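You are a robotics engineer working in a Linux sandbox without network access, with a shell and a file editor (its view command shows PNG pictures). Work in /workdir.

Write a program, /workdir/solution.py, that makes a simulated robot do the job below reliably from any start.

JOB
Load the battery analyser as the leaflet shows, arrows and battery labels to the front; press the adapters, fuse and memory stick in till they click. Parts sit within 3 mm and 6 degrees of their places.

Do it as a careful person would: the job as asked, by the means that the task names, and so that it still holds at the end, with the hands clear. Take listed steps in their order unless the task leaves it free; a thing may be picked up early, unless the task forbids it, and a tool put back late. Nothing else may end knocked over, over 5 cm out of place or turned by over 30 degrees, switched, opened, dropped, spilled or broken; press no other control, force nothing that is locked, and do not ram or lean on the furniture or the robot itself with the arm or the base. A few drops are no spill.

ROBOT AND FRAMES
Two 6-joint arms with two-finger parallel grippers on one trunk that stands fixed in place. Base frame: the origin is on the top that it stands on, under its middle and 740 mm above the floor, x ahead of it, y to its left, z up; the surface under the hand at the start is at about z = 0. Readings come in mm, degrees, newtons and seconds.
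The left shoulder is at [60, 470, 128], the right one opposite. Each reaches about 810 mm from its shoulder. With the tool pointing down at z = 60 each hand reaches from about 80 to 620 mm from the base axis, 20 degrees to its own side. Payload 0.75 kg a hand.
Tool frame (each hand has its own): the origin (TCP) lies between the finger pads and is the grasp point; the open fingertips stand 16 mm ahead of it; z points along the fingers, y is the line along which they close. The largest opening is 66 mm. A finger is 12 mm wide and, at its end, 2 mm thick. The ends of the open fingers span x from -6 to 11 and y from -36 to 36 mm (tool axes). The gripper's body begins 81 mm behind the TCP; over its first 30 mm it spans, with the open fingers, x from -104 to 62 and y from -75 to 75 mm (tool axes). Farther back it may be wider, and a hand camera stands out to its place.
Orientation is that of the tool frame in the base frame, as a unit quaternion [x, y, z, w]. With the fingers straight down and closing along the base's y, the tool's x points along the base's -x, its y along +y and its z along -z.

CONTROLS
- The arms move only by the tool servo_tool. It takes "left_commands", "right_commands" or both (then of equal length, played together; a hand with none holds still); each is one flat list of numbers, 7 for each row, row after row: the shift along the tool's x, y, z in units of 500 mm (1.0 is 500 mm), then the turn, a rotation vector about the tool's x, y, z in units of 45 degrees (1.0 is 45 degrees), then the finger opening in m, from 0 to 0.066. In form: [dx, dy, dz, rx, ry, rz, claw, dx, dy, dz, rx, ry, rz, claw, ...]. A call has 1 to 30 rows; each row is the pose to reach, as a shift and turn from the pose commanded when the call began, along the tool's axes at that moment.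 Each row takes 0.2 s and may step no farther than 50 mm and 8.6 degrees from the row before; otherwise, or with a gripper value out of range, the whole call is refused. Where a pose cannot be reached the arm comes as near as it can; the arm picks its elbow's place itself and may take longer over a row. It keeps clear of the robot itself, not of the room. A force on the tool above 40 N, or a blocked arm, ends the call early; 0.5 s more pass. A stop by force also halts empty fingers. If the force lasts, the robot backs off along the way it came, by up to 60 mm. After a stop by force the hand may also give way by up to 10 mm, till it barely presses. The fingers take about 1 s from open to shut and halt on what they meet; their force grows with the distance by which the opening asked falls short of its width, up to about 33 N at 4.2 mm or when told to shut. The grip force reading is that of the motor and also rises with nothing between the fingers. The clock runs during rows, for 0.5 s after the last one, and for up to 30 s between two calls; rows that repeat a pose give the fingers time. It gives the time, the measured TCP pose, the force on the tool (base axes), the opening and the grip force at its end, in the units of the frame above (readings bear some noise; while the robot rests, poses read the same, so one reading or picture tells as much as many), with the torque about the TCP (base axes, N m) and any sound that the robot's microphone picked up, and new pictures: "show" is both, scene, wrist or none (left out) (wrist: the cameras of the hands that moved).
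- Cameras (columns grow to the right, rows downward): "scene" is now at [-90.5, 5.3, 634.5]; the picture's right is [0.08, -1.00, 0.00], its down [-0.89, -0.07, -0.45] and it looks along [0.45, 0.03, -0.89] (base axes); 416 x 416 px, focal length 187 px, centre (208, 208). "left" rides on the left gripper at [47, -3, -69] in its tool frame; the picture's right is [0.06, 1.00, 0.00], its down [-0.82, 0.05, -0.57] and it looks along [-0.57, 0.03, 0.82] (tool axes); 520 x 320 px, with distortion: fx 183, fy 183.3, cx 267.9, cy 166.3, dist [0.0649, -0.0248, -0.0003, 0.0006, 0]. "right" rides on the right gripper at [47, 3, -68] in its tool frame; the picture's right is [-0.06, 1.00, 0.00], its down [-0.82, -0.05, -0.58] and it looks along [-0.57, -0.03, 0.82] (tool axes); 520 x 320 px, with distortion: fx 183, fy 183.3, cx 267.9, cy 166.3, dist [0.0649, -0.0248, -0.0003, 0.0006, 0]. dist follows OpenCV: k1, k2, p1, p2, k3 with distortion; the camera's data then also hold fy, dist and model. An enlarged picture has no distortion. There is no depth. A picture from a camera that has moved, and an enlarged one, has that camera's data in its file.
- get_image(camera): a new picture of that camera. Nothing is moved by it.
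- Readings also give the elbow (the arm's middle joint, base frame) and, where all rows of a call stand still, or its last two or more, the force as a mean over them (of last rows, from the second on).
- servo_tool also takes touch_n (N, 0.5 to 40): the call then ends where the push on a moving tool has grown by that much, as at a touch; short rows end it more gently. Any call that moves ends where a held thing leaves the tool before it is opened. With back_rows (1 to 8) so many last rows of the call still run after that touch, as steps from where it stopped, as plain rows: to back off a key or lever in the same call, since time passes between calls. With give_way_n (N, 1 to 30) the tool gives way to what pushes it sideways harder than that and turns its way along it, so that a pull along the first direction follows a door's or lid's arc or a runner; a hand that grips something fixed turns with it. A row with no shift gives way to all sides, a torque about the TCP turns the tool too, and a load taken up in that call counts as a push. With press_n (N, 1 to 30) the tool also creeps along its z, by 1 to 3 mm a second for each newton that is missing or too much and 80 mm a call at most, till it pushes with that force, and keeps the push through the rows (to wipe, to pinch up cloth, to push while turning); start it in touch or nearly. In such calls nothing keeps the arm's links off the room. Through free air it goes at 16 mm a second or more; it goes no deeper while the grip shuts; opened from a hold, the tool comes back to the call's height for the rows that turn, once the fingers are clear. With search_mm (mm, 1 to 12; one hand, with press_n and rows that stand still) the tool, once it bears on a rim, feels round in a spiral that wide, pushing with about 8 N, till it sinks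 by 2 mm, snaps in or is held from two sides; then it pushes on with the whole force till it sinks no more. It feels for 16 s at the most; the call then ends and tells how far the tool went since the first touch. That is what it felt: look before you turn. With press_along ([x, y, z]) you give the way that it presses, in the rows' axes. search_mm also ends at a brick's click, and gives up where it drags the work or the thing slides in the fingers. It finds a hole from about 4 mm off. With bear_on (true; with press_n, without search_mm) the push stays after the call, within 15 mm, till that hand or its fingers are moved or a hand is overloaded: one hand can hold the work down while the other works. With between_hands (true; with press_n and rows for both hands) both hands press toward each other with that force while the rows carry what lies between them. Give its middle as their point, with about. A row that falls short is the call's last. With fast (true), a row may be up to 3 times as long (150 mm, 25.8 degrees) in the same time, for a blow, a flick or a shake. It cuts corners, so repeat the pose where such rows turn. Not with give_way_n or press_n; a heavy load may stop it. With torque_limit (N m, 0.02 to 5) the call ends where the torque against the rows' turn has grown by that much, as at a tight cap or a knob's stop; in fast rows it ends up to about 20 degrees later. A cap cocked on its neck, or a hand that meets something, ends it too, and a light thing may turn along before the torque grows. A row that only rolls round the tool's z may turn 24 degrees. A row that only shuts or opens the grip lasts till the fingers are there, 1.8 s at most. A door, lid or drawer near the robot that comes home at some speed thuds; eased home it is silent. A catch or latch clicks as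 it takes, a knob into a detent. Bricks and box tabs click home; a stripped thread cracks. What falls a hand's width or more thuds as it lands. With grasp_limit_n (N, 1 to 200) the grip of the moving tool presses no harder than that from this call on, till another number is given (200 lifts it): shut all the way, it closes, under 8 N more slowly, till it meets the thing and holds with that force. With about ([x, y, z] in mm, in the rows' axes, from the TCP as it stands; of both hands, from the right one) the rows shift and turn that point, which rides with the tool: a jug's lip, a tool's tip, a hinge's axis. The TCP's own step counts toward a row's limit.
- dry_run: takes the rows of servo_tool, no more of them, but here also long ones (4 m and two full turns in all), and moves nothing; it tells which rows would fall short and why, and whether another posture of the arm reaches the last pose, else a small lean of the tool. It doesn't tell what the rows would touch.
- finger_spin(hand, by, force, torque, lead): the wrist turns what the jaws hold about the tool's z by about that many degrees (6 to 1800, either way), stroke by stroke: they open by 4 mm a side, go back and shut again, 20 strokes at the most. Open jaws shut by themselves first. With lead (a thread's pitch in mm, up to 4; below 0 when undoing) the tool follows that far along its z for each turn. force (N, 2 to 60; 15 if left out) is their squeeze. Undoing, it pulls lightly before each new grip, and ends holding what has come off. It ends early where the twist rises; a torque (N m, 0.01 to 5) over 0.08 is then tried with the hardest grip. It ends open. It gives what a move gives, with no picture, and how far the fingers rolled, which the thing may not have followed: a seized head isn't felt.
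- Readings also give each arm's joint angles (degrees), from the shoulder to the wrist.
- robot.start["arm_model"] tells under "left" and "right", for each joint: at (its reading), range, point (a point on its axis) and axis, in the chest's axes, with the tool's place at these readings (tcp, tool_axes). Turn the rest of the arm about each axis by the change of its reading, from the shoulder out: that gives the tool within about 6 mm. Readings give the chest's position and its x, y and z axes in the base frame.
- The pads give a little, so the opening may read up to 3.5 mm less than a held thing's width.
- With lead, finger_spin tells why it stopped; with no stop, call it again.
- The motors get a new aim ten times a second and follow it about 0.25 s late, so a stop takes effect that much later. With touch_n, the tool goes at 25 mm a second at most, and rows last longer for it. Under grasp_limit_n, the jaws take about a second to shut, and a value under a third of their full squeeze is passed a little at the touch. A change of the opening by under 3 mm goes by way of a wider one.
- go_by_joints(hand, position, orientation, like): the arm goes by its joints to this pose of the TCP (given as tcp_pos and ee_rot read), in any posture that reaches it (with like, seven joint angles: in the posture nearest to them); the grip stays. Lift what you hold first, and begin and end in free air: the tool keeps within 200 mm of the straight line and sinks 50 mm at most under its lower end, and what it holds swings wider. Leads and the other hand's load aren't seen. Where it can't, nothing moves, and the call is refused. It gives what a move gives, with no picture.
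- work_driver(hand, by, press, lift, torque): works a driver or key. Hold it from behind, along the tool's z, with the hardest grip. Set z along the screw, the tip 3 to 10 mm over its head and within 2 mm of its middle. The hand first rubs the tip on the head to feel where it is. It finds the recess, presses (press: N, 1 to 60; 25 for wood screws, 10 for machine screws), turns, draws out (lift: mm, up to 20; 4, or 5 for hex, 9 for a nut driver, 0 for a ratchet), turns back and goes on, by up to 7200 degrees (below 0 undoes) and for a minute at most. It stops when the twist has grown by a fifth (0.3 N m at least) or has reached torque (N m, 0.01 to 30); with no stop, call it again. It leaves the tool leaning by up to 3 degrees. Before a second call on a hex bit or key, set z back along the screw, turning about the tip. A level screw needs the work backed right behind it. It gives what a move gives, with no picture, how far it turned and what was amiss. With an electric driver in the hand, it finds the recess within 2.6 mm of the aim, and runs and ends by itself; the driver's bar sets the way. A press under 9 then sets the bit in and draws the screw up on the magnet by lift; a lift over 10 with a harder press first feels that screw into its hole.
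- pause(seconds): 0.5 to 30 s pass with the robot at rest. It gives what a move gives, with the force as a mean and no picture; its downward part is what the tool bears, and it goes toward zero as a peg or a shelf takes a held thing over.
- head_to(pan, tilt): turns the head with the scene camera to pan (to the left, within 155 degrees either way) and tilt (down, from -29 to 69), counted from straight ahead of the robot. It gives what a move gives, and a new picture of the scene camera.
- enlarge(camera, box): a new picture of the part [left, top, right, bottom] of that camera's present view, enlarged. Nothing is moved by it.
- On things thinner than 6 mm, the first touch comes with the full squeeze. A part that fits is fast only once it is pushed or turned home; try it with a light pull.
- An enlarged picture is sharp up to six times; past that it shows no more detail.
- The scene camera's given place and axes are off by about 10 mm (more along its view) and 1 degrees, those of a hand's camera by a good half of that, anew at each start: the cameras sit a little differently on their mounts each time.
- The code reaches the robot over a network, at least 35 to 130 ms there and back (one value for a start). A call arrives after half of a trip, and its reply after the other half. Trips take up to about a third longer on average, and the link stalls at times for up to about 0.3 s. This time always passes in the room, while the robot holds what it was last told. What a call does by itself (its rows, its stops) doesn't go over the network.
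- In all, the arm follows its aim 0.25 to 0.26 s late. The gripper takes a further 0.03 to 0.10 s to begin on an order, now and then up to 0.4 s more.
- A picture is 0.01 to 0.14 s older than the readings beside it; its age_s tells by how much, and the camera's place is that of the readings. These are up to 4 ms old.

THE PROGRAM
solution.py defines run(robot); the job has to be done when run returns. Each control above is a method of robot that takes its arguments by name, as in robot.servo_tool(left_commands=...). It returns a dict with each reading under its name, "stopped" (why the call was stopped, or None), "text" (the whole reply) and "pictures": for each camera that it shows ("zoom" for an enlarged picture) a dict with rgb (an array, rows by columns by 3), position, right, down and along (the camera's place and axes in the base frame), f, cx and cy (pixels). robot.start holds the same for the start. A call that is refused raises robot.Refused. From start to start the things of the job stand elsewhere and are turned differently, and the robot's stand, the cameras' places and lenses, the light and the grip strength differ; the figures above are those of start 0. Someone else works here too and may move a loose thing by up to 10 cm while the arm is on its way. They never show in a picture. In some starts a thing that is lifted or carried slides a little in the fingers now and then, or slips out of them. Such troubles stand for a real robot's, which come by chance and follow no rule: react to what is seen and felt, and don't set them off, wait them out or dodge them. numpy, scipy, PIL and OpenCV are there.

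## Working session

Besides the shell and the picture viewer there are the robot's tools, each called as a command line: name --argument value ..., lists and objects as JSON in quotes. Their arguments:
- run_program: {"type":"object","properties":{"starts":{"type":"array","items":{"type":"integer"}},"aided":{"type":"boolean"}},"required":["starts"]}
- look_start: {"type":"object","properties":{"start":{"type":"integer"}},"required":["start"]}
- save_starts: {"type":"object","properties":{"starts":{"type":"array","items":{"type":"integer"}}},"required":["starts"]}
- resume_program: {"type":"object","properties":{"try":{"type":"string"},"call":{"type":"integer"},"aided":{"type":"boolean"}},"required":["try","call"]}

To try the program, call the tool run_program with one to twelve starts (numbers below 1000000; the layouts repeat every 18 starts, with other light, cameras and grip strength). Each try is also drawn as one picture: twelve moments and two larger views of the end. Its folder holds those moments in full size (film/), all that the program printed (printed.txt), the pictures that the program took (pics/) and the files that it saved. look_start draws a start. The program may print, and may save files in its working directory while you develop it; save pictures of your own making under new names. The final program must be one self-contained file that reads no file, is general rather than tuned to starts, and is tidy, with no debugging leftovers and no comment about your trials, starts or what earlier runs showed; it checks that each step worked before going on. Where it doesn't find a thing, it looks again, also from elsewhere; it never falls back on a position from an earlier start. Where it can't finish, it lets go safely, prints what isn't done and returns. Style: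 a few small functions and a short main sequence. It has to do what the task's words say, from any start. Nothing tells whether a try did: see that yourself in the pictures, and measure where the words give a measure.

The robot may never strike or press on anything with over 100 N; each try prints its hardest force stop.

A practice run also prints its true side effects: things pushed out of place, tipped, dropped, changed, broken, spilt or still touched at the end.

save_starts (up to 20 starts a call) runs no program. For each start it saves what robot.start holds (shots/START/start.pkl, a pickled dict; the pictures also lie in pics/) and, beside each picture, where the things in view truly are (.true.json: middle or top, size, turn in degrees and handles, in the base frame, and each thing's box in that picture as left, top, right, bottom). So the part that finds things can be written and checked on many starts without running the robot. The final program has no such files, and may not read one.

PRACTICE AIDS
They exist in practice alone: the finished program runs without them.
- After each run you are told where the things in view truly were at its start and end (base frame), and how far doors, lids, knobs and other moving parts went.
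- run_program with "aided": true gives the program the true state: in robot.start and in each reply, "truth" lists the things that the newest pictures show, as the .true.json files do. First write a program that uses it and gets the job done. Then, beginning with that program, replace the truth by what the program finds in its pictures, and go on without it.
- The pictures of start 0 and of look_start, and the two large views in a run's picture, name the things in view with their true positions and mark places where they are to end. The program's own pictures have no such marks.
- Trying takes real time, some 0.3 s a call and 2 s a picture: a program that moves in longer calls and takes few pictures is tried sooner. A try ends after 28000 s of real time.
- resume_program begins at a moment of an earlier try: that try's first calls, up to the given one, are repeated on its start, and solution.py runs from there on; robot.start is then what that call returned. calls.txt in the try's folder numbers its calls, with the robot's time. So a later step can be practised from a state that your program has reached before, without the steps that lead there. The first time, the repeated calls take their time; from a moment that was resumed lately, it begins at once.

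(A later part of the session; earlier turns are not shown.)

run_program --starts '[10]' --aided true

```text
start 10: the program ran to its end; ended at 539 s after 400 calls; force stops 0; side effects: none; picture: runs/014_start10/film.png
truly, at the start (base frame, mm): white battery middle [317.0, -234.0, 36.0], turned -90.0 degrees; black battery middle [242.0, -319.0, 41.0], turned -90.0 degrees; green battery middle [317.0, -319.0, 35.0], turned -90.0 degrees; orange battery middle [242.0, -234.0, 39.0], turned -90.0 degrees; blue adapter middle [355.0, 245.0, 22.0], turned 165.0 degrees; red adapter middle [432.0, 324.0, 22.0], turned -29.0 degrees; yellow adapter middle [345.0, 369.0, 22.0], turned -121.0 degrees; grey adapter middle [167.0, 241.0, 18.0], turned 151.0 degrees; memory stick middle [392.0, -234.0, 34.0], turned -90.0 degrees; blade fuse middle [284.0, -392.0, 14.0], turned 144.0 degrees; battery analyser middle [317.0, 1.0, 40.0], turned -90.0 degrees; analyser board middle [317.0, 1.0, 12.0], turned -90.0 degrees; analyser leaflet middle [576.0, -23.0, 133.0], turned -92.0 degrees
truly, at the end (base frame, mm): white battery middle [296.0, 114.0, 100.0], turned -90.0 degrees; black battery middle [296.0, 39.0, 105.0], turned -90.0 degrees; green battery middle [295.0, -37.0, 98.0], turned -90.0 degrees; orange battery middle [296.0, -111.0, 102.0], turned -90.0 degrees; blue adapter middle [295.0, 113.0, 74.0], turned -90.0 degrees; red adapter middle [295.0, 38.0, 74.0], turned -90.0 degrees; yellow adapter middle [295.0, -37.0, 74.0], turned -90.0 degrees; grey adapter middle [296.0, -112.0, 74.0], turned -90.0 degrees; memory stick middle [366.0, -134.0, 86.0], turned -90.0 degrees; blade fuse middle [366.0, -84.0, 74.0], turned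 90.0 degrees
.59/66 [ 49.2 -84.7 101.4   2.9  -1.1   0.1] true [ 50. -84. 102. 180.] tilt 3 w 7.8
   settle x5 [ 0.3  0.2 -0.3]
 #347 in_hand a0.90 0.66/66 [ 47.9 -85.2  88.6   1.6  -0.2  -0.7] true [ 49. -84.  89. 179.] tilt 2 w 7.8
   #348 right {'press_n': 5} F [-0.3, -0.5, 8.0] w 7.8 None []
      part at [ 47.9 -85.9  79.6   1.6  -0.2  -0.7] true [ 49. -86.  79. 179.] tilt 1
   #349 right {'press_n': 20} F [-0.8, -1.7, 24.6] w 7.8 None ['heard: snap']
      part at [ 47.9 -86.1  73.5   2.2  -0.9  -0.7] true [ 49. -86.  74. 180.] tilt 1
   #350 right {'press_n': 1} F [-6.5, -9.0, 2.6] w 7.8 None []
      part at [ 47.9 -86.   73.7   1.7  -0.5  -0.7] true [ 49. -85.  74. 180.] tilt 1
 #354 look_at a0.91 0.78/40 [ 47.7 -85.6  74.5  -0.8   1.2  -0.2] true [ 49. -85.  74. 180.] tilt 1
#354 t=495 PLAN memory stick right w 9.0 z [0.0, 0.0, -1.0] -> [  48. -135.   60.    0.    0.    0.] z [0.0, 0.0, -1.0] q [ 47.  22.  81.   1.  78. -40.]
 #357 look_at a0.79 0.77/30 [  75.  -235.    33.6   -1.2    0.6    0.4] true [  75. -235.   34.    0.] tilt 0
 #361 look_at a0.77 0.71/30 [  74.9 -235.2   33.4   -1.1    0.6    0. ] true [  75. -235.   34.    0.] tilt 0
#365 t=509 PLAN memory stick right w 8.9 z [-0.01, -0.02, -1.0] -> [  48. -135.   60.    0.    0.    0.] z [0.0, 0.0, -1.0] q [ 48.  22.  82.   0.  78. -39.]
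 #372 in_hand a0.86 0.52/65 [  47.5 -134.   116.5    1.    -0.3   -0.1] true [  48. -134.  118.    0.] tilt 2 w 7.9
   settle x2 [0.2 0.4 0.2]
 #378 in_hand a0.88 0.55/65 [  48.  -134.   102.6   -0.2    0.2   -0. ] true [  49. -134.  104.    0.] tilt 1 w 8.1
   settle x1 [-0.  -0.4 -0.4]
 #383 in_hand a0.87 0.52/65 [  47.9 -135.7  101.6    0.     0.3    0.2] true [  49. -136.  103.    0.] tilt 1 w 8.1
   #384 right {'press_n': 5} F [-0.4, -0.6, 9.7] w 8.1 None []
      part at [  48.  -135.8   90.     0.1    0.     0.2] true [  49. -136.   91.    0.] tilt 1
   #385 right {'press_n': 20} F [-0.9, -1.0, 23.7] w 7.8 None ['heard: snap']
      part at [  48.5 -134.7   84.1    0.8   -0.7    0.1] true [  49. -135.   86.   -1.] tilt 1
   #386 right {'press_n': 1} F [-4.9, -4.6, 3.4] w 7.8 None []
      part at [  48.1 -134.4   84.3    0.4   -0.2    0.1] true [  49. -135.   86.    0.] tilt 1
 #390 look_at a0.89 0.70/30 [  48.1 -135.5   85.8   -1.     0.9   -0.6] true [  49. -135.   86.    0.] tilt 0
#400 t=538 survey 0.70/60 0.74/57 0.81/58 0.85/61 0.68/56 0.81/78 0.67/48 0.75/68 0.72/24 0.63/20
the analyser is loaded
END calls 400 t 538 cpu 78
```

```bash
cd /workdir && grep -v "^      [a-z]* \(battery\|adapter\|fuse\|stick\)" runs/014_start10/printed.txt | sed -n '50,125p' | cut -c1-170
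```

```text
 #144 look_at a0.81 0.88/176 [-150.   239.1   19.1    8.1   -5.8 -118.3] true [-150.  239.   18. -119.] tilt 7
 #148 look_at a0.00 0.90/177 [-149.8  239.3   18.2    7.9   -5.5 -118.1] true [-150.  239.   18. -119.] tilt 7
#153 t=226 PLAN grey adapter left w 40.0 z [-0.17, 0.16, -0.97] -> [ -22.  -112.5   60.     0.     0.     0. ] z [0.0, -0.34, -0.94] q [ -66.   48.   45.   -6.   70. -153
 #160 in_hand a0.88 0.85/238 0.86/238 [ -21.6 -110.4   95.6   -1.5   -0.1    0.5] true [ -21. -111.   96.    1.] tilt 1 w 39.0
   settle x5 [0.1 0.  0.2]
 #169 in_hand a0.87 0.83/237 [ -22.  -112.2   88.1   -0.3   -0.3    0. ] true [ -22. -113.   88.    0.] tilt 0 w 39.0
   #170 left {'press_n': 5} F [6.8, -16.6, 9.2] w 39.0 None []
      part at [ -22.4 -111.9   79.3   -1.2   -0.5   -0.1] true [ -22. -113.   79.    0.] tilt 1
   #171 left {'press_n': 20} F [-1.9, 5.9, 22.4] w 39.0 None ['heard: snap']
      part at [ -22.2 -112.3   73.7   -3.    -0.9    0.1] true [ -22. -112.   74.    0.] tilt 0
   #172 left {'press_n': 1} F [-9.4, 22.1, 3.3] w 39.0 None []
      part at [ -22.  -112.7   73.9   -2.5   -0.7    0.1] true [ -22. -112.   74.    0.] tilt 1
 #177 look_at a0.83 0.71/176 [ -22.6 -112.2   71.9    0.1   -0.4    0.1] true [ -22. -112.   74.    0.] tilt 0
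#177 t=261 PLAN white battery right w 6.0 z [-0.0, 0.42, -0.91] -> [-22.  112.5  72.    0.    0.    0. ] z [-0.0, 0.42, -0.91] q [ 64.  43.  47.  12.  69. 154.]
 #182 look_at a0.82 0.88/29 [   0.1 -235.8   36.1    0.1    1.5    0.2] true [   0. -235.   36.    0.] tilt 0
 #186 look_at a0.73 0.91/33 [   0.3 -235.4   36.1    0.6    1.5    0.1] true [   0. -235.   36.    0.] tilt 0
#191 t=286 PLAN white battery right w 5.5 z [-0.03, 0.43, -0.9] -> [-22.  112.5  72.    0.    0.    0. ] z [-0.0, 0.42, -0.91] q [ 64.  42.  48.  12.  68. 155.]
 #198 in_hand a0.75 0.69/123 [-20.2 110.5 130.6  -0.9  -0.1   0.6] true [-20. 112. 131.   0.] tilt 1 w 4.5
   settle x3 [-0.4 -0.2 -0.7]
 #205 in_hand a0.82 0.69/118 [-22.4 112.5 119.5   0.2   0.1  -0.1] true [-22. 114. 120.  -1.] tilt 1 w 4.5
   #206 right {'press_n': 5} F [8.0, 14.0, 8.9] w 4.5 None []
      part at [-21.7 111.8 113.2   1.4  -0.6  -0.2] true [-22. 113. 114.  -1.] tilt 1
   #207 right {'press_n': 9, 'search_mm': 3} F [0.2, 1.1, 1.7] w 4.5 stopped in row 10 (right hand): it sank and bears again, or is held from two sides; the commanded pos
      part at [-22.2 112.   99.5   3.2  -1.2   0.2] true [-22. 113. 100.   0.] tilt 1
   #208 right {'press_n': 1} F [6.8, 11.5, 8.7] w 4.5 None []
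      part at [-21.9 112.7  99.4   3.8  -1.5   0. ] true [-22. 113. 100.   0.] tilt 1
 #213 look_at a0.84 0.88/30 [-22.  111.9  99.9   0.2   0.5  -0.3] true [-22. 113. 100.   0.] tilt 0
#213 t=316 PLAN black battery right w 6.0 z [0.0, 0.26, -0.97] -> [-22.   37.5  72.    0.    0.    0. ] z [0.0, 0.26, -0.97] q [ 62.  34.  58.   8.  76. -26.]
 #217 look_at a0.94 0.82/54 [ -75.4 -320.    40.4   -0.9    0.9    0.7] true [ -75. -319.   41.    0.] tilt 0
 #221 look_at a0.93 0.71/62 [ -74.7 -319.5   40.    -2.8    0.8   -0.4] true [ -75. -319.   41.    0.] tilt 0
#227 t=341 PLAN black battery right w 5.5 z [-0.02, 0.21, -0.98] -> [-22.   37.5  72.    0.    0.    0. ] z [0.0, 0.26, -0.97] q [ 62.  33.  58.   8.  76. -26.]
 #235 in_hand a0.92 0.72/169 [-23.2  38.  141.    3.6  -1.3   0. ] true [-21.  39. 139.   0.] tilt 3 w 4.5
   settle x3 [ 0.3 -0.4 -0.5]
 #242 in_hand a0.93 0.68/152 [-22.4  36.7 124.7   0.7  -0.5   0.6] true [-20.  38. 123.   0.] tilt 2 w 4.5
   #243 right {'press_n': 5} F [7.0, 11.6, 9.3] w 4.5 None []
      part at [-23.6  36.  106.8   1.6  -1.2   0.8] true [-21.  38. 105.   0.] tilt 1
   #244 right {'press_n': 1} F [4.2, 7.8, 4.9] w 4.5 None []
      part at [-23.5  36.  106.9   1.6  -1.2   0.8] true [-21.  38. 105.   0.] tilt 1
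 #249 look_at a0.91 0.65/71 [-22.2  38.7 104.5  -0.6  -2.1  -0.1] true [-22.  38. 105.   0.] tilt 0
#249 t=367 PLAN green battery right w 6.0 z [0.0, 0.09, -1.0] -> [-22.  -37.5  72.    0.    0.    0. ] z [0.0, 0.09, -1.0] q [ 60.  27.  70.   4.  81. -27.]
 #252 look_at a0.84 0.95/41 [   0.3 -319.2   33.6    1.6    0.     0.1] true [   0. -319.   35.    0.] tilt 0
 #256 look_at a0.87 0.82/40 [   0.2 -319.4   33.     0.8   -0.1   -0.3] true [   0. -319.   35.    0.] tilt 0
#263 t=388 PLAN green battery right w 5.5 z [-0.0, 0.1, -0.99] -> [-22.  -37.5  72.    0.    0.    0. ] z [0.0, 0.09, -1.0] q [ 60.  26.  73.   4.  78. -28.]
 #270 in_hand a0.86 0.65/112 [-23.3 -37.4 137.8  -0.4  -1.1  -0.4] true [-22. -36. 137.   0.] tilt 1 w 4.5
   settle x3 [-0.2  0.2 -0.2]
 #277 in_hand a0.84 0.63/113 [-22.4 -37.4 118.1  -0.   -0.4   0.3] true [-21. -36. 117.   1.] tilt 1 w 4.5
   #278 right {'press_n': 5} F [-3.4, -4.7, -0.2] w 4.5 None []
      part at [-22.4 -37.7 107.7  -0.2  -0.2   0.2] true [-21. -37. 107.   0.] tilt 2
   #279 right {'press_n': 9} F [-0.2, -0.8, 10.3] w 4.5 None []
      part at [-22.5 -38.   99.2   0.2  -0.5   0.1] true [-21. -37.  98.   0.] tilt 1
   #280 right {'press_n': 1} F [-4.6, -7.4, 2.5] w 4.5 None []
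      part at [-22.7 -38.1  99.3   0.2  -0.5   0.2] true [-21. -37.  98.   0.] tilt 1
 #284 look_at a0.86 0.76/35 [-23.3 -38.5  98.1  -0.2  -0.8   0.1] true [-22. -37.  98.   0.] tilt 0
#284 t=412 PLAN orange battery right w 6.0 z [0.0, 0.0, -1.0] -> [ -22.  -112.5   72.     0.     0.     0. ] z [0.0, 0.0, -1.0] q [ 56.  17.  85.   2.  80. -31.]
 #287 look_at a0.93 0.92/37 [ -75.3 -235.3   37.6    0.    -0.    -0.2] true [ -75. -234.   39.    0.] tilt 0
 #291 look_at a0.91 0.73/44 [ -75.3 -234.8   37.6   -0.7    0.1   -0.2] true [ -75. -234.   39.    0.] tilt 0
#295 t=426 PLAN orange battery right w 5.5 z [-0.0, -0.02, -1.0] -> [ -22.  -112.5   72.     0.     0.     0. ] z [0.0, 0.0, -1.0] q [ 56.  16.  86.   1.  79. -31.]
 #301 in_hand a0.79 0.64/154 [ -21.1 -112.8  138.7    1.3   -0.5   -0.1] true [ -20. -112.  138.    0.] tilt 1 w 4.5
   settle x2 [ 0.1  0.1 -0. ]
 #307 in_hand a0.85 0.67/146 [ -22.2 -111.9  122.4    0.6   -0.4    0.3] true [ -21. -111.  122.    0.] tilt 0 w 4.5
   settle x2 [-0.5  0.1 -0.8]
 #313 in_hand a0.86 0.66/140 [ -22.8 -112.3  121.8    0.2   -0.5    0.3] true [ -22. -111.  121.    0.] tilt 1 w 4.5
   #314 right {'press_n': 5} F [0.4, -1.0, 6.1] w 4.5 None []
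      part at [ -22.6 -112.   103.     0.3   -0.9    0.4] true [ -21. -111.  103.    0.] tilt 1
   #315 right {'press_n': 1} F [0.1, -0.1, 5.3] w 4.5 None []
      part at [ -22.6 -112.   103.     0.3   -0.9    0.4] true [ -21. -111.  103.    0.] tilt 1
 #319 look_at a0.81 0.94/35 [ -22.6 -112.8  101.8    0.9   -0.6   -0. ] true [ -22. -112.  102.    0.] tilt 0
#319 t=448 PLAN blade fuse right w 9.0 z [0.02, -0.02, -1.0] -> [ 48. -85.  60.   0.   0.   0.] z [0.0, 0.0, -1.0] q [ 51.  31.  71.   1.  80. -36.]
 #322 look_at a0.94 0.84/40 [ -32.5 -392.7   14.5   -2.7   -1.6   53.6] true [ -33. -392.   14. -126.] tilt 0
 #326 look_at a0.93 0.81/43 [ -32.1 -393.1   15.3   -3.2   -1.6   53.4] true [ -33. -392.   14. -126.] tilt 0
#332 t=468 PLAN blade fuse right w 8.8 z [0.04, -0.04, -1.0] -> [ 48. -85.  60.   0.   0.   0.] z [0.0, 0.0, -1.0] q [ 51.  31.  72.   1.  79. -36.]
 #338 in_hand a0.86 0.62/67 0.59/66 [ 49.2 -84.7 101.4   2.9  -1.1   0.1] true [ 50. -84. 102. 180.] tilt 3 w 7.8
   settle x5 [ 0.3  0.2 -0.3]
 #347 in_hand a0.90 0.66/66 [ 47.9 -85.2  88.6   1.6  -0.2  -0.7] true [ 49. -84.  89. 179.] tilt 2 w 7.8
   #348 right {'press_n': 5} F [-0.3, -0.5, 8.0] w 7.8 None []
      part at [ 47.9 -85.9  79.6   1.6  -0.2  -0.7] true [ 49. -86.  79. 179.] tilt 1
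```

```bash
cd /workdir && ls -la runs/014_start10 | head -20; du -sh runs/014_start10; tail -3 runs/014_start10/calls.txt | cut -c1-300
```

```text
total 9796
drwxr-xr-x  4 agent agent    4096 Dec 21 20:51 .
drwxr-xr-x 37 agent agent    4096 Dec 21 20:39 ..
-rw-r--r--  1 agent agent    8649 Jan  1  1970 calls.txt
-rw-r--r--  1 agent agent 8882280 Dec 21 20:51 data.pkl
drwxr-xr-x  2 agent agent    4096 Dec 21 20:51 film
-rw-r--r--  1 agent agent 1010003 Jan  1  1970 film.png
drwxr-xr-x  2 agent agent   20480 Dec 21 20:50 pics
-rw-r--r--  1 agent agent   15566 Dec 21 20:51 printed.txt
-rw-r--r--  1 agent agent   66895 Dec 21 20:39 solution.py
49M	runs/014_start10
398 538.7 s enlarge
399 538.7 s enlarge
400 538.8 s enlarge
```

run_program --starts '[0,13,17,5,2,8]' --aided true

```text
start 0: the program ran to its end; ended at 850 s after 543 calls; force stops 0; side effects: none; picture: runs/015_start0/film.png
truly, at the start (base frame, mm): white battery middle [317.0, -234.0, 36.0], turned -90.0 degrees; black battery middle [242.0, -319.0, 41.0], turned -90.0 degrees; green battery middle [317.0, -319.0, 35.0], turned -90.0 degrees; orange battery middle [242.0, -234.0, 39.0], turned -90.0 degrees; blue adapter middle [86.0, 76.0, 14.0], turned 77.0 degrees; red adapter middle [247.0, 254.0, 22.0], turned -40.0 degrees; yellow adapter middle [194.0, 357.0, 22.0], turned -142.0 degrees; grey adapter middle [310.0, 425.0, 14.0], turned -169.0 degrees; memory stick middle [392.0, -234.0, 34.0], turned -90.0 degrees; blade fuse middle [464.0, -331.0, 5.0], turned -92.0 degrees; battery analyser middle [317.0, 1.0, 40.0], turned -90.0 degrees; analyser board middle [317.0, 1.0, 12.0], turned -90.0 degrees; analyser leaflet middle [556.0, 27.0, 133.0], turned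 -92.0 degrees
truly, at the end (base frame, mm): white battery middle [317.0, -234.0, 36.0], turned -90.0 degrees; black battery middle [242.0, -319.0, 41.0], turned -90.0 degrees; green battery middle [317.0, -319.0, 35.0], turned -90.0 degrees; orange battery middle [242.0, -234.0, 39.0], turned -90.0 degrees; blue adapter middle [295.0, 113.0, 74.0], turned -90.0 degrees; red adapter middle [295.0, 38.0, 74.0], turned -90.0 degrees; yellow adapter middle [193.0, 357.0, 21.0], turned -142.0 degrees; grey adapter middle [310.0, 425.0, 14.0], turned -169.0 degrees; memory stick middle [392.0, -234.0, 34.0], turned -90.0 degrees; blade fuse middle [464.0, -331.0, 5.0], turned -92.0 degrees
 -235.   34.    0.] tilt 0
#482 t=754 PLAN yellow adapter left w 40.0 z [-0.03, -0.16, -0.99] -> [-22.  -37.5  60.    0.    0.    0. ] z [-0.0, -0.17, -0.98] q [-64.  39.  58.  -2.  75.  26.]
 #486 look_at a0.00 0.56/184 0.55/183 0.94/187 [-122.8  356.8   23.2    6.1  -12.8  -52.2] true [-124.  356.   21.  -52.] tilt 14
#486 t=761 PLAN yellow adapter left w 40.0 z [0.03, -0.16, -0.99] -> [-22.  -37.5  60.    0.    0.    0. ] z [0.0, -0.26, -0.97] q [ -63.   34.   68.   -6.   66. -151.]
 #490 look_at a0.00 0.99/166 [-124.9  356.3   22.8    6.8  -12.1  -52.3] true [-124.  356.   21.  -52.] tilt 14
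 #494 look_at a0.00 0.97/168 [-124.6  356.1   22.9    6.7  -12.1  -52.3] true [-124.  356.   21.  -52.] tilt 14
yellow adapter: the fingers did not close on it
#515 t=799 survey 0.90/82 0.90/93 0.88/84 0.67/47 0.78/65 0.69/40 0.81/54 0.66/27 0.70/17
      yellow adapter None
      grey adapter [ -9.3 421.8  17.6   0.9  -0.  -79.7] true [ -7. 424.  14. -79.] tilt 0
      white battery [   0. -235.   36.    0.    0.    0.] true [   0. -235.   36.    0.] tilt 0
      black battery [ -75. -320.   41.    0.    0.    0.] true [ -75. -320.   41.    0.] tilt 0
      green battery [   0.  -320.    34.5    0.     0.     0. ] true [   0. -320.   35.    0.] tilt 0
      orange battery [ -75.  -235.    38.5    0.     0.     0. ] true [ -75. -235.   39.    0.] tilt 0
      blade fuse [ 147.8 -331.2    4.3  127.7   -2.7  120.8] true [ 147. -332.    5.   -2.] tilt 90
      memory stick [  75. -235.   34.    0.    0.    0.] true [  75. -235.   34.    0.] tilt 0
#520 t=819 PLAN yellow adapter left w 40.0 z [-0.09, -0.22, -0.97] -> [-22.  -37.5  60.    0.    0.    0. ] z [0.0, -0.26, -0.97] q [ -63.   34.   68.   -6.   66. -151.]
 #523 look_at a0.00 1.03/167 [-125.1  355.6   23.1    6.4  -11.4  -52.3] true [-124.  356.   21.  -52.] tilt 14
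#523 t=823 PLAN yellow adapter left w 40.0 z [-0.06, -0.2, -0.98] -> [-22.  -37.5  60.    0.    0.    0. ] z [0.0, -0.34, -0.94] q [ -62.   31.   74.   -9.   59. -148.]
 #526 look_at a0.00 1.00/166 [-125.   355.9   23.1    6.4  -12.1  -52.4] true [-124.  356.   21.  -52.] tilt 14
 #530 look_at a0.00 0.99/168 [-124.8  355.9   23.1    6.6  -12.   -52.3] true [-124.  356.   21.  -52.] tilt 14
yellow adapter: the fingers did not close on it
the yellow adapter is given up
not done: yellow adapter, grey adapter, white battery, black battery, green battery, orange battery, blade fuse, memory stick
END calls 543 t 850 cpu 182

start 13: the program ran to its end; ended at 739 s after 466 calls; force stops 0; side effects: none; picture: runs/015_start13/film.png
truly, at the start (base frame, mm): white battery middle [367.0, -184.0, 36.0], turned -90.0 degrees; black battery middle [292.0, -269.0, 41.0], turned -90.0 degrees; green battery middle [367.0, -269.0, 35.0], turned -90.0 degrees; orange battery middle [292.0, -184.0, 39.0], turned -90.0 degrees; blue adapter middle [239.0, 210.0, 20.0], turned 2.0 degrees; red adapter middle [228.0, 359.0, 19.0], turned -64.0 degrees; yellow adapter middle [362.0, 276.0, 22.0], turned -66.0 degrees; grey adapter middle [454.0, 313.0, 22.0], turned -152.0 degrees; memory stick middle [442.0, -184.0, 34.0], turned -90.0 degrees; blade fuse middle [484.0, -16.0, 22.0], turned -54.0 degrees; battery analyser middle [367.0, 51.0, 40.0], turned -90.0 degrees; analyser board middle [367.0, 51.0, 12.0], turned -90.0 degrees; analyser leaflet middle [613.0, 76.0, 133.0], turned -91.0 degrees
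truly, at the end (base frame, mm): white battery middle [346.0, 164.0, 100.0], turned -90.0 degrees; black battery middle [345.0, 89.0, 105.0], turned -90.0 degrees; green battery middle [346.0, 14.0, 99.0], turned -91.0 degrees; orange battery middle [346.0, -61.0, 103.0], turned -91.0 degrees; blue adapter middle [346.0, 164.0, 74.0], turned -90.0 degrees; red adapter middle [346.0, 89.0, 74.0], turned -90.0 degrees; yellow adapter middle [346.0, 14.0, 74.0], turned -90.0 degrees; grey adapter middle [346.0, -61.0, 74.0], turned -90.0 degrees; memory stick middle [416.0, -83.0, 86.0], turned -90.0 degrees; blade fuse middle [416.0, -34.0, 74.0], turned -90.0 degrees; battery analyser middle [368.0, 51.0, 40.0], turned -90.0 degrees
5    2.8 -179.4] true [ 49. -84. 100.   0.] tilt 4 w 28.0
   settle x5 [ 0.5 -0.2  1.2]
 #412 in_hand a0.97 0.59/105 [ 48.6 -85.   89.5   0.4   0.4 179.7] true [ 50. -85.  89.   0.] tilt 1 w 28.0
   #413 right {'press_n': 5} F [0.5, 0.4, 9.6] w 28.0 None []
      part at [  47.9  -84.7   79.9   -0.4   -0.5 -180. ] true [ 49. -85.  80.   0.] tilt 1
   #414 right {'press_n': 20} F [-3.7, -1.7, 22.8] w 27.9 None ['heard: snap']
      part at [  48.6  -84.4   73.3    0.9    0.2 -179.9] true [ 48. -85.  74.   0.] tilt 3
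   #415 right {'press_n': 1} F [-8.6, -14.2, 2.6] w 27.9 None []
      part at [ 48.7 -84.3  73.5  -0.3   0.3 179.9] true [ 48. -85.  74.   0.] tilt 3
 #419 look_at a0.97 0.80/48 [  47.2  -84.7   74.4   -3.2    0.4 -178.8] true [ 48. -85.  74.   0.] tilt 2
#419 t=688 PLAN memory stick right w 9.0 z [-0.0, 0.09, -1.0] -> [  48. -135.   60.    0.    0.    0.] z [-0.0, 0.09, -1.0] q [ 46.  34.  63.   3.  82. 136.]
 #422 look_at a0.84 0.77/19 [  75.2 -235.    33.4   -0.1   -0.    -1.3] true [  74. -235.   34.    0.] tilt 0
 #426 look_at a0.78 0.75/23 [  75.2 -235.2   33.3   -0.1    0.1   -0.9] true [  74. -235.   34.    0.] tilt 0
#430 t=705 PLAN memory stick right w 8.7 z [-0.01, 0.09, -1.0] -> [  48. -135.   60.    0.    0.    0.] z [-0.0, 0.09, -1.0] q [ 45.  33.  64.   3.  81. 136.]
 #437 in_hand a0.95 0.56/61 [  48.9 -137.   114.6    1.3    0.9    0.4] true [  47. -137.  117.    0.] tilt 0 w 7.7
   settle x2 [ 0.2 -0.4  1.1]
 #443 in_hand a0.91 0.57/60 [  48.3 -134.6  103.7    1.1    0.6    0.1] true [  46. -135.  105.    0.] tilt 2 w 7.7
   settle x2 [-0.1  0.2  0.7]
 #449 in_hand a0.89 0.57/60 [  48.1 -134.3  102.6   -0.5    0.4    0. ] true [  46. -135.  104.    0.] tilt 3 w 7.7
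   #450 right {'press_n': 5} F [3.8, 3.8, 7.5] w 7.7 None []
      part at [  48.8 -133.2   88.2   -0.2    0.3   -0.1] true [  47. -134.   90.    0.] tilt 3
   #451 right {'press_n': 20} F [1.0, 0.8, 24.2] w 8.0 None ['heard: snap']
      part at [  49.9 -133.6   83.7    0.6   -0.6   -0.2] true [  47. -134.   86.    0.] tilt 2
   #452 right {'press_n': 1} F [-7.6, -7.2, 4.8] w 8.0 None []
      part at [  49.8 -133.4   83.8    0.1   -0.1   -0.2] true [  47. -134.   86.    0.] tilt 2
 #456 look_at a0.90 0.71/22 [  48.6 -133.7   85.5   -1.3    0.5   -1.3] true [  48. -134.   86.    0.] tilt 2
#466 t=738 survey 0.69/50 0.78/48 0.90/55 0.80/48 0.70/47 0.80/66 0.73/42 0.75/58 0.86/20 0.56/17
the analyser is loaded
END calls 466 t 738 cpu 165

start 17: the program ran to its end; ended at 631 s after 431 calls; force stops 0; side effects: ba cell black is still touched; picture: runs/015_start17/film.png
truly, at the start (base frame, mm): white battery middle [217.0, -234.0, 36.0], turned -90.0 degrees; black battery middle [142.0, -319.0, 41.0], turned -90.0 degrees; green battery middle [217.0, -319.0, 35.0], turned -90.0 degrees; orange battery middle [142.0, -234.0, 39.0], turned -90.0 degrees; blue adapter middle [290.0, 211.0, 22.0], turned 103.0 degrees; red adapter middle [194.0, 293.0, 22.0], turned 71.0 degrees; yellow adapter middle [70.0, 153.0, 18.0], turned 155.0 degrees; grey adapter middle [325.0, 381.0, 20.0], turned -148.0 degrees; memory stick middle [292.0, -234.0, 34.0], turned -90.0 degrees; blade fuse middle [370.0, -306.0, 15.0], turned -174.0 degrees; battery analyser middle [217.0, 1.0, 40.0], turned -90.0 degrees; analyser leaflet middle [464.0, -27.0, 133.0], turned -94.0 degrees; analyser board middle [217.0, 1.0, 12.0], turned -90.0 degrees
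truly, at the end (base frame, mm): white battery middle [196.0, 115.0, 101.0], turned -90.0 degrees; black battery middle [315.0, -437.0, 247.0], turned 180.0 degrees; green battery middle [217.0, -319.0, 35.0], turned -90.0 degrees; orange battery middle [142.0, -234.0, 39.0], turned -90.0 degrees; blue adapter middle [196.0, 114.0, 75.0], turned -90.0 degrees; red adapter middle [196.0, 39.0, 74.0], turned -90.0 degrees; yellow adapter middle [195.0, -37.0, 74.0], turned -90.0 degrees; grey adapter middle [195.0, -112.0, 74.0], turned -90.0 degrees; memory stick middle [292.0, -234.0, 34.0], turned -90.0 degrees; blade fuse middle [370.0, -306.0, 15.0], turned -174.0 degrees
94/62 [ -75.  -319.6   42.3    0.7    0.    -0.1] true [ -75. -320.   41.    0.] tilt 0
 #361 look_at a0.95 0.65/56 [ -74.6 -319.8   42.5    2.    -0.5   -1.1] true [ -75. -320.   41.    0.] tilt 0
#365 t=549 PLAN black battery right w 5.5 z [0.01, 0.12, -0.99] -> [-22.   37.5  72.    0.    0.    0. ] z [0.0, 0.09, -1.0] q [ 74.  32.  60.   3.  83. -14.]
 #373 in_hand a0.94 0.67/107 [-23.1  39.4 132.2  -1.9  -1.2   0.1] true [-21.  39. 137.   0.] tilt 2 w 4.5
   settle x5 [-0.1  0.5  0.3]
 #382 in_hand a0.96 0.47/101 [-22.   37.9 128.1   1.1  -0.2   0.1] true [-20.  38. 131.   0.] tilt 1 w 4.5
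   settle x1 [ 0.3 -0.   1. ]
 #387 in_hand a0.96 0.52/116 [-21.8  36.9 126.   -0.5   0.1  -0.1] true [-20.  38. 128.   0.] tilt 2 w 4.5
   settle x1 [ 0.2 -0.2 -2.2]
 #392 in_hand a0.96 0.55/117 [-21.5  38.4 119.1  -1.3   0.3  -0.1] true [-20.  38. 125.   0.] tilt 2 w 4.5
   #393 right {'press_n': 5} F [4.2, 12.5, 10.6] w 4.5 None []
      part at [-21.9  38.2 113.1  -0.2   0.    0.2] true [-20.  38. 119.   0.] tilt 1
   #394 right {'press_n': 9} F [3.0, 7.1, 14.7] w 4.5 None []
      part at [-21.9  38.1 112.7   0.2  -0.1   0.1] true [-20.  38. 119.   0.] tilt 1
black battery: it does not go home
#395 t=584 PLAN black battery right w 5.5 z [-0.01, 0.12, -0.99] -> [-22.   37.5  72.    0.    0.    0. ] z [-0.0, 0.13, -0.99] q [ 73.  30.  62.   5.  80. -15.]
 #401 in_hand a0.95 0.44/121 [-24.9  39.1 138.1  -0.5   0.4   0.3] true [-22.  38. 146.   0.] tilt 2 w 4.5
   settle x6 [ 0.1 -0.5  0.4]
 #411 in_hand a0.95 0.62/96 [-21.3  37.  129.4  -0.6  -0.6  -0.4] true [-19.  36. 133.   0.] tilt 1 w 4.5
   settle x6 [-0.1 -1.4  0. ]
 #421 in_hand a0.95 0.44/113 [-21.9  36.2 125.4  -0.    0.1   0. ] true [-20.  36. 128.   0.] tilt 2 w 4.5
   settle x2 [ 0.1 -0.5  1.2]
 #427 in_hand a0.95 0.41/118 0.46/110 [ -22.2   34.8  129.6 -177.6   -0.4   -0.1] true [-20.  36. 129.   0.] tilt 2 w 4.5
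black battery: no grasp leads to its place
black battery: no grasp leads to its place
black battery: no grasp leads to its place
black battery: no grasp leads to its place
black battery: no grasp leads to its place
black battery: no grasp leads to its place
black battery: no grasp leads to its place
black battery: no grasp leads to its place
black battery: no grasp leads to its place
black battery: no grasp leads to its place
the black battery is given up
not done: black battery, green battery, orange battery, blade fuse, memory stick
END calls 431 t 631 cpu 101

start 5: the program ran to its end; ended at 740 s after 550 calls; force stops 0; side effects: none; picture: runs/015_start5/film.png
truly, at the start (base frame, mm): white battery middle [317.0, -234.0, 36.0], turned -90.0 degrees; black battery middle [242.0, -319.0, 41.0], turned -90.0 degrees; green battery middle [317.0, -319.0, 35.0], turned -90.0 degrees; orange battery middle [242.0, -234.0, 39.0], turned -90.0 degrees; blue adapter middle [377.0, 391.0, 19.0], turned 132.0 degrees; red adapter middle [208.0, 130.0, 22.0], turned -93.0 degrees; yellow adapter middle [262.0, 325.0, 22.0], turned -139.0 degrees; grey adapter middle [289.0, 412.0, 14.0], turned 45.0 degrees; memory stick middle [392.0, -234.0, 34.0], turned -90.0 degrees; blade fuse middle [282.0, -445.0, 14.0], turned 124.0 degrees; battery analyser middle [317.0, 1.0, 40.0], turned -90.0 degrees; analyser board middle [317.0, 1.0, 12.0], turned -90.0 degrees; analyser leaflet middle [573.0, 25.0, 133.0], turned -91.0 degrees
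truly, at the end (base frame, mm): white battery middle [296.0, 113.0, 100.0], turned -91.0 degrees; black battery middle [296.0, 39.0, 106.0], turned -90.0 degrees; green battery middle [296.0, -36.0, 98.0], turned -90.0 degrees; orange battery middle [296.0, -112.0, 103.0], turned -90.0 degrees; blue adapter middle [296.0, 113.0, 74.0], turned -90.0 degrees; red adapter middle [296.0, 38.0, 75.0], turned -90.0 degrees; yellow adapter middle [296.0, -37.0, 74.0], turned -90.0 degrees; grey adapter middle [296.0, -112.0, 74.0], turned -90.0 degrees; memory stick middle [366.0, -134.0, 86.0], turned -90.0 degrees; blade fuse middle [366.0, -84.0, 74.0], turned 90.0 degrees
in_hand a0.87 0.65/78 [ 47.6 -85.6  89.3   0.8   2.3 179.8] true [ 47. -84.  89. 180.] tilt 1 w 7.8
   settle x6 [0.8 1.2 0.3]
 #487 in_hand a0.89 0.60/83 [ 48.8 -83.7  88.5   0.1   0.3 179.9] true [ 49. -82.  88. 180.] tilt 2 w 7.8
   settle x2 [-0.1  0.1 -0.8]
 #493 in_hand a0.88 0.64/79 [ 47.9 -85.2  83.6   0.4   1.6 179.5] true [ 48. -84.  83. 180.] tilt 1 w 7.8
   #494 right {'press_n': 5} F [2.3, 1.8, 8.5] w 7.8 None []
      part at [ 48.  -85.8  79.9   0.2   1.7 179.4] true [ 48. -85.  80. 180.] tilt 0
   #495 right {'press_n': 20} F [-2.2, -3.7, 24.1] w 7.9 None ['heard: snap']
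      part at [ 49.6 -85.1  72.6  -0.5   0.7 179.3] true [ 48. -85.  74. 180.] tilt 3
   #496 right {'press_n': 1} F [-7.8, -10.5, 2.0] w 7.9 None []
      part at [ 48.9 -85.   72.7  -0.    1.5 179.4] true [ 48. -85.  74. 180.] tilt 2
 #500 look_at a0.89 0.78/38 [ 47.9 -85.7  74.8   0.6   0.2 179.6] true [ 48. -85.  74. 180.] tilt 2
#500 t=691 PLAN memory stick right w 9.0 z [0.0, 0.0, -1.0] -> [  48. -135.   60.    0.    0.    0.] z [0.0, 0.0, -1.0] q [ 49.  21.  83.  -1.  75. -44.]
 #503 look_at a0.83 0.85/28 [  75.  -235.3   34.6   -0.8    0.3   -0. ] true [  74. -235.   34.    0.] tilt 0
 #507 look_at a0.84 0.82/33 [  74.9 -235.5   34.1   -1.     0.5   -0.4] true [  74. -235.   34.    0.] tilt 0
#514 t=710 PLAN memory stick right w 8.6 z [-0.01, -0.03, -1.0] -> [  48. -135.   60.    0.    0.    0.] z [0.0, 0.0, -1.0] q [ 49.  21.  83.  -2.  74. -43.]
 #521 in_hand a0.90 0.57/74 [  49.  -133.5  116.1    0.9    0.5   -0.3] true [  49. -134.  117.    0.] tilt 2 w 7.6
   settle x4 [0.  0.1 0.4]
 #529 in_hand a0.84 0.59/72 [  48.  -134.7  102.9   -0.4    0.    -0. ] true [  48. -135.  103.    0.] tilt 1 w 7.6
   #530 right {'press_n': 5} F [0.4, 0.0, 9.4] w 7.6 None []
      part at [  48.1 -135.1   91.2   -0.6    0.    -0.1] true [  48. -136.   91.    0.] tilt 1
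   #531 right {'press_n': 20} F [-1.9, -1.8, 22.8] w 7.8 None ['heard: snap']
      part at [  49.1 -133.5   84.9    0.3   -0.7   -0.1] true [  48. -135.   86.    0.] tilt 2
   #532 right {'press_n': 1} F [-6.8, -7.7, 1.3] w 7.8 None []
      part at [  48.3 -133.5   85.    -0.3   -0.3   -0. ] true [  48. -135.   86.    0.] tilt 1
 #536 look_at a0.88 0.72/28 [  48.  -134.7   86.2   -1.     0.2   -0.7] true [  48. -135.   86.    0.] tilt 1
#550 t=740 survey 0.71/66 0.83/48 0.84/63 0.85/65 0.71/62 0.82/85 0.74/52 0.77/73 0.76/28 0.53/22
the analyser is loaded
END calls 550 t 740 cpu 127

start 2: the program ran to its end; ended at 551 s after 410 calls; force stops 10, the hardest at 44 N; side effects: none; picture: runs/015_start2/film.png
truly, at the start (base frame, mm): white battery middle [367.0, -184.0, 36.0], turned -90.0 degrees; black battery middle [292.0, -269.0, 41.0], turned -90.0 degrees; green battery middle [367.0, -269.0, 35.0], turned -90.0 degrees; orange battery middle [292.0, -184.0, 39.0], turned -90.0 degrees; blue adapter middle [196.0, 458.0, 14.0], turned 136.0 degrees; red adapter middle [362.0, 340.0, 22.0], turned 120.0 degrees; yellow adapter middle [422.0, 490.0, 14.0], turned -173.0 degrees; grey adapter middle [220.0, 218.0, 18.0], turned -147.0 degrees; memory stick middle [442.0, -184.0, 34.0], turned -90.0 degrees; blade fuse middle [160.0, -18.0, 14.0], turned 135.0 degrees; battery analyser middle [367.0, 51.0, 40.0], turned -90.0 degrees; analyser board middle [367.0, 51.0, 12.0], turned -90.0 degrees; analyser leaflet middle [612.0, 33.0, 133.0], turned -89.0 degrees
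truly, at the end (base frame, mm): white battery middle [368.0, -186.0, 36.0], turned -90.0 degrees; black battery middle [293.0, -271.0, 41.0], turned -90.0 degrees; green battery middle [368.0, -271.0, 35.0], turned -90.0 degrees; orange battery middle [293.0, -186.0, 39.0], turned -90.0 degrees; blue adapter middle [187.0, 77.0, 29.0], turned -150.0 degrees; red adapter middle [363.0, 338.0, 22.0], turned 120.0 degrees; yellow adapter middle [422.0, 490.0, 14.0], turned -173.0 degrees; grey adapter middle [220.0, 217.0, 18.0], turned -149.0 degrees; memory stick middle [443.0, -186.0, 34.0], turned -90.0 degrees; blade fuse middle [160.0, -18.0, 14.0], turned 135.0 degrees; battery analyser middle [369.0, 49.0, 40.0], turned -90.0 degrees
 the tool passed its limit at 42 N (the readings are from after the stop); the commanded pose is now the measured one ['stops so far: 10, the hardest at 44 N', 'stopped in row 3 (left hand): the force on the tool passed its limit at 42 N (the readings are from after the stop); the commanded pose is now the measured one']
      part at [-21.6 113.   79.9  -1.2  -0.2   0.4] true [-22. 113.  80.   1.] tilt 1
blue adapter: it does not go home
   #385 left {} F [1.4, -0.5, -7.3] w 39.4 None ['stops so far: 10, the hardest at 44 N']
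the blue adapter is given up
   #386 left {} F [-8.9, 6.1, -1.0] w 39.4 None ['stops so far: 10, the hardest at 44 N']
   #387 left {} F [-6.8, 8.1, 0.4] w 39.4 None ['stops so far: 10, the hardest at 44 N']
   #388 left {} F [1.0, -0.8, 3.9] w 39.4 None ['stops so far: 10, the hardest at 44 N']
 #392 in_hand a0.00 0.85/264 0.85/264 [-178.9   26.7   47.9   52.4   91.2   90.3] true [-180.   28.   49.  -85.] tilt 90 w 39.4
   #393 left {} F [2.5, -1.8, 4.3] w 39.4 None ['stops so far: 10, the hardest at 44 N']
   #394 left {} F [1.9, -1.7, 3.2] w 39.4 None ['stops so far: 10, the hardest at 44 N']
   #395 left {} F [1.9, -2.2, 4.0] w 39.4 None ['stops so far: 10, the hardest at 44 N']
   #396 left {} F [1.0, -0.9, 3.2] w 39.4 None ['stops so far: 10, the hardest at 44 N']
   #397 left {} F [2.6, -1.1, 3.8] w 39.4 None ['stops so far: 10, the hardest at 44 N']
   #398 left {} F [1.6, -1.6, 4.0] w 39.4 None ['stops so far: 10, the hardest at 44 N']
   #399 left {} F [2.5, -1.2, 3.8] w 39.4 None ['stops so far: 10, the hardest at 44 N']
   settle x7 [ 0.1  1.4 -0.8]
 #403 in_hand a0.00 0.80/257 [-179.7   28.5   32.2   52.2   90.4   91.1] true [-181.   29.   33. -145.] tilt 90 w 39.4
   #404 left {} F [-5.2, 7.7, 1.4] w 39.4 None ['stops so far: 10, the hardest at 44 N']
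   #405 left {} F [-1.5, 3.8, 2.0] w 54.7 None ['stops so far: 10, the hardest at 44 N']
   #406 left {} F [0.1, -0.2, -7.0] w 54.7 None ['stops so far: 10, the hardest at 44 N']
 #408 look_at a0.00 0.87/192 [-180.7   26.8   27.9   52.    90.6   90.4] true [-182.   28.   29.  -60.] tilt 90
   #409 left {} F [0.7, 0.0, -6.6] w 54.7 None ['stops so far: 10, the hardest at 44 N']
   #410 left {} F [0.7, -0.7, -6.2] w 54.7 None ['stops so far: 10, the hardest at 44 N']
not done: blue adapter, red adapter, yellow adapter, grey adapter, white battery, black battery, green battery, orange battery, blade fuse, memory stick
END calls 410 t 552 cpu 119

start 8: the program ran to its end; ended at 766 s after 563 calls; force stops 0; side effects: none; picture: runs/015_start8/film.png
truly, at the start (base frame, mm): white battery middle [317.0, -184.0, 36.0], turned -90.0 degrees; black battery middle [242.0, -269.0, 41.0], turned -90.0 degrees; green battery middle [317.0, -269.0, 35.0], turned -90.0 degrees; orange battery middle [242.0, -184.0, 39.0], turned -90.0 degrees; blue adapter middle [181.0, 203.0, 19.0], turned -85.0 degrees; red adapter middle [313.0, 295.0, 22.0], turned -104.0 degrees; yellow adapter middle [170.0, 278.0, 18.0], turned 158.0 degrees; grey adapter middle [389.0, 415.0, 22.0], turned -136.0 degrees; memory stick middle [392.0, -184.0, 34.0], turned -90.0 degrees; blade fuse middle [425.0, -204.0, 22.0], turned 167.0 degrees; battery analyser middle [317.0, 51.0, 40.0], turned -90.0 degrees; analyser board middle [317.0, 51.0, 12.0], turned -90.0 degrees; analyser leaflet middle [557.0, 51.0, 133.0], turned -90.0 degrees
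truly, at the end (base frame, mm): white battery middle [296.0, 164.0, 100.0], turned -91.0 degrees; black battery middle [296.0, 89.0, 105.0], turned -90.0 degrees; green battery middle [296.0, 14.0, 98.0], turned -90.0 degrees; orange battery middle [296.0, -61.0, 102.0], turned -90.0 degrees; blue adapter middle [296.0, 164.0, 74.0], turned -90.0 degrees; red adapter middle [296.0, 89.0, 74.0], turned -90.0 degrees; yellow adapter middle [296.0, 14.0, 74.0], turned -90.0 degrees; grey adapter middle [296.0, -61.0, 74.0], turned -90.0 degrees; memory stick middle [366.0, -84.0, 86.0], turned -90.0 degrees; blade fuse middle [366.0, -34.0, 74.0], turned -90.0 degrees
 8.7 z [0.04, -0.02, -1.0] -> [ 48. -85.  60.   0.   0.   0.] z [0.0, 0.09, -1.0] q [ 55.  36.  63.   2.  76. -38.]
 #496 in_hand a0.90 0.67/81 0.66/82 [ 48.  -85.2 101.    2.3  -0.6  -0. ] true [ 49. -85. 101.   0.] tilt 3 w 7.7
   settle x5 [-0.4  0.3  1.3]
 #505 in_hand a0.89 0.67/81 [ 47.7 -84.8  88.9   0.4   0.1  -0.4] true [ 48. -85.  89.   0.] tilt 1 w 7.7
   #506 right {'press_n': 5} F [2.3, 4.1, 10.7] w 7.7 None []
      part at [ 48.4 -85.2  78.2   0.4   0.   -0.5] true [ 49. -85.  79.   0.] tilt 1
   #507 right {'press_n': 20} F [-0.6, -0.7, 22.3] w 7.7 None ['heard: snap']
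      part at [ 48.7 -84.7  72.2   0.8  -0.3  -0.5] true [ 48. -85.  74.   0.] tilt 1
   #508 right {'press_n': 1} F [-8.1, -10.4, 3.7] w 7.7 None []
      part at [ 48.5 -84.7  72.5   0.4   0.   -0.5] true [ 48. -85.  74.   0.] tilt 1
 #512 look_at a0.92 0.71/42 [ 47.7 -86.   74.1   0.1   0.7   0. ] true [ 48. -85.  74.   0.] tilt 1
#512 t=710 PLAN memory stick right w 9.0 z [0.0, 0.0, -1.0] -> [  48. -135.   60.    0.    0.    0.] z [0.0, 0.0, -1.0] q [ 53.  29.  70.  -2.  80. -39.]
 #515 look_at a0.83 0.84/30 [  74.9 -235.2   33.8   -1.3    0.4   -0.1] true [  74. -235.   34.    0.] tilt 0
 #519 look_at a0.82 0.78/36 [  75.  -235.4   33.5   -1.6    0.5   -1.3] true [  74. -235.   34.    0.] tilt 0
#526 t=730 PLAN memory stick right w 8.7 z [-0.02, -0.03, -1.0] -> [  48. -135.   60.    0.    0.    0.] z [0.0, 0.0, -1.0] q [ 53.  29.  71.  -2.  79. -38.]
 #533 in_hand a0.87 0.61/77 [  46.5 -133.7  117.     1.    -0.3   -0. ] true [  46. -134.  118.   -1.] tilt 2 w 7.7
   settle x5 [ 0.3 -0.4 -0.5]
 #542 in_hand a0.88 0.68/76 [  48.  -135.7  102.2    0.3    1.3   -0.6] true [  48. -136.  103.   -1.] tilt 2 w 7.7
   #543 right {'press_n': 5} F [0.4, 1.5, 8.9] w 7.7 None []
      part at [  48.5 -135.4   89.8    0.6    1.3   -0.5] true [  48. -136.   91.   -1.] tilt 2
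   #544 right {'press_n': 20} F [-0.4, 0.0, 22.7] w 8.0 None ['heard: snap']
      part at [  49.5 -134.1   84.4    1.2    0.7   -0.6] true [  49. -135.   86.   -1.] tilt 2
   #545 right {'press_n': 1} F [-6.6, -6.5, 0.8] w 8.0 None []
      part at [  48.3 -134.1   84.3    0.7    0.9   -0.4] true [  48. -135.   86.    0.] tilt 1
 #549 look_at a0.91 0.76/32 [  48.1 -135.7   86.    -1.6    0.7   -0.5] true [  48. -135.   86.    0.] tilt 1
#563 t=764 survey 0.69/66 0.73/63 0.82/73 0.77/63 0.55/61 0.79/85 0.74/53 0.69/72 0.63/26 0.56/22
the analyser is loaded
END calls 563 t 764 cpu 117
```

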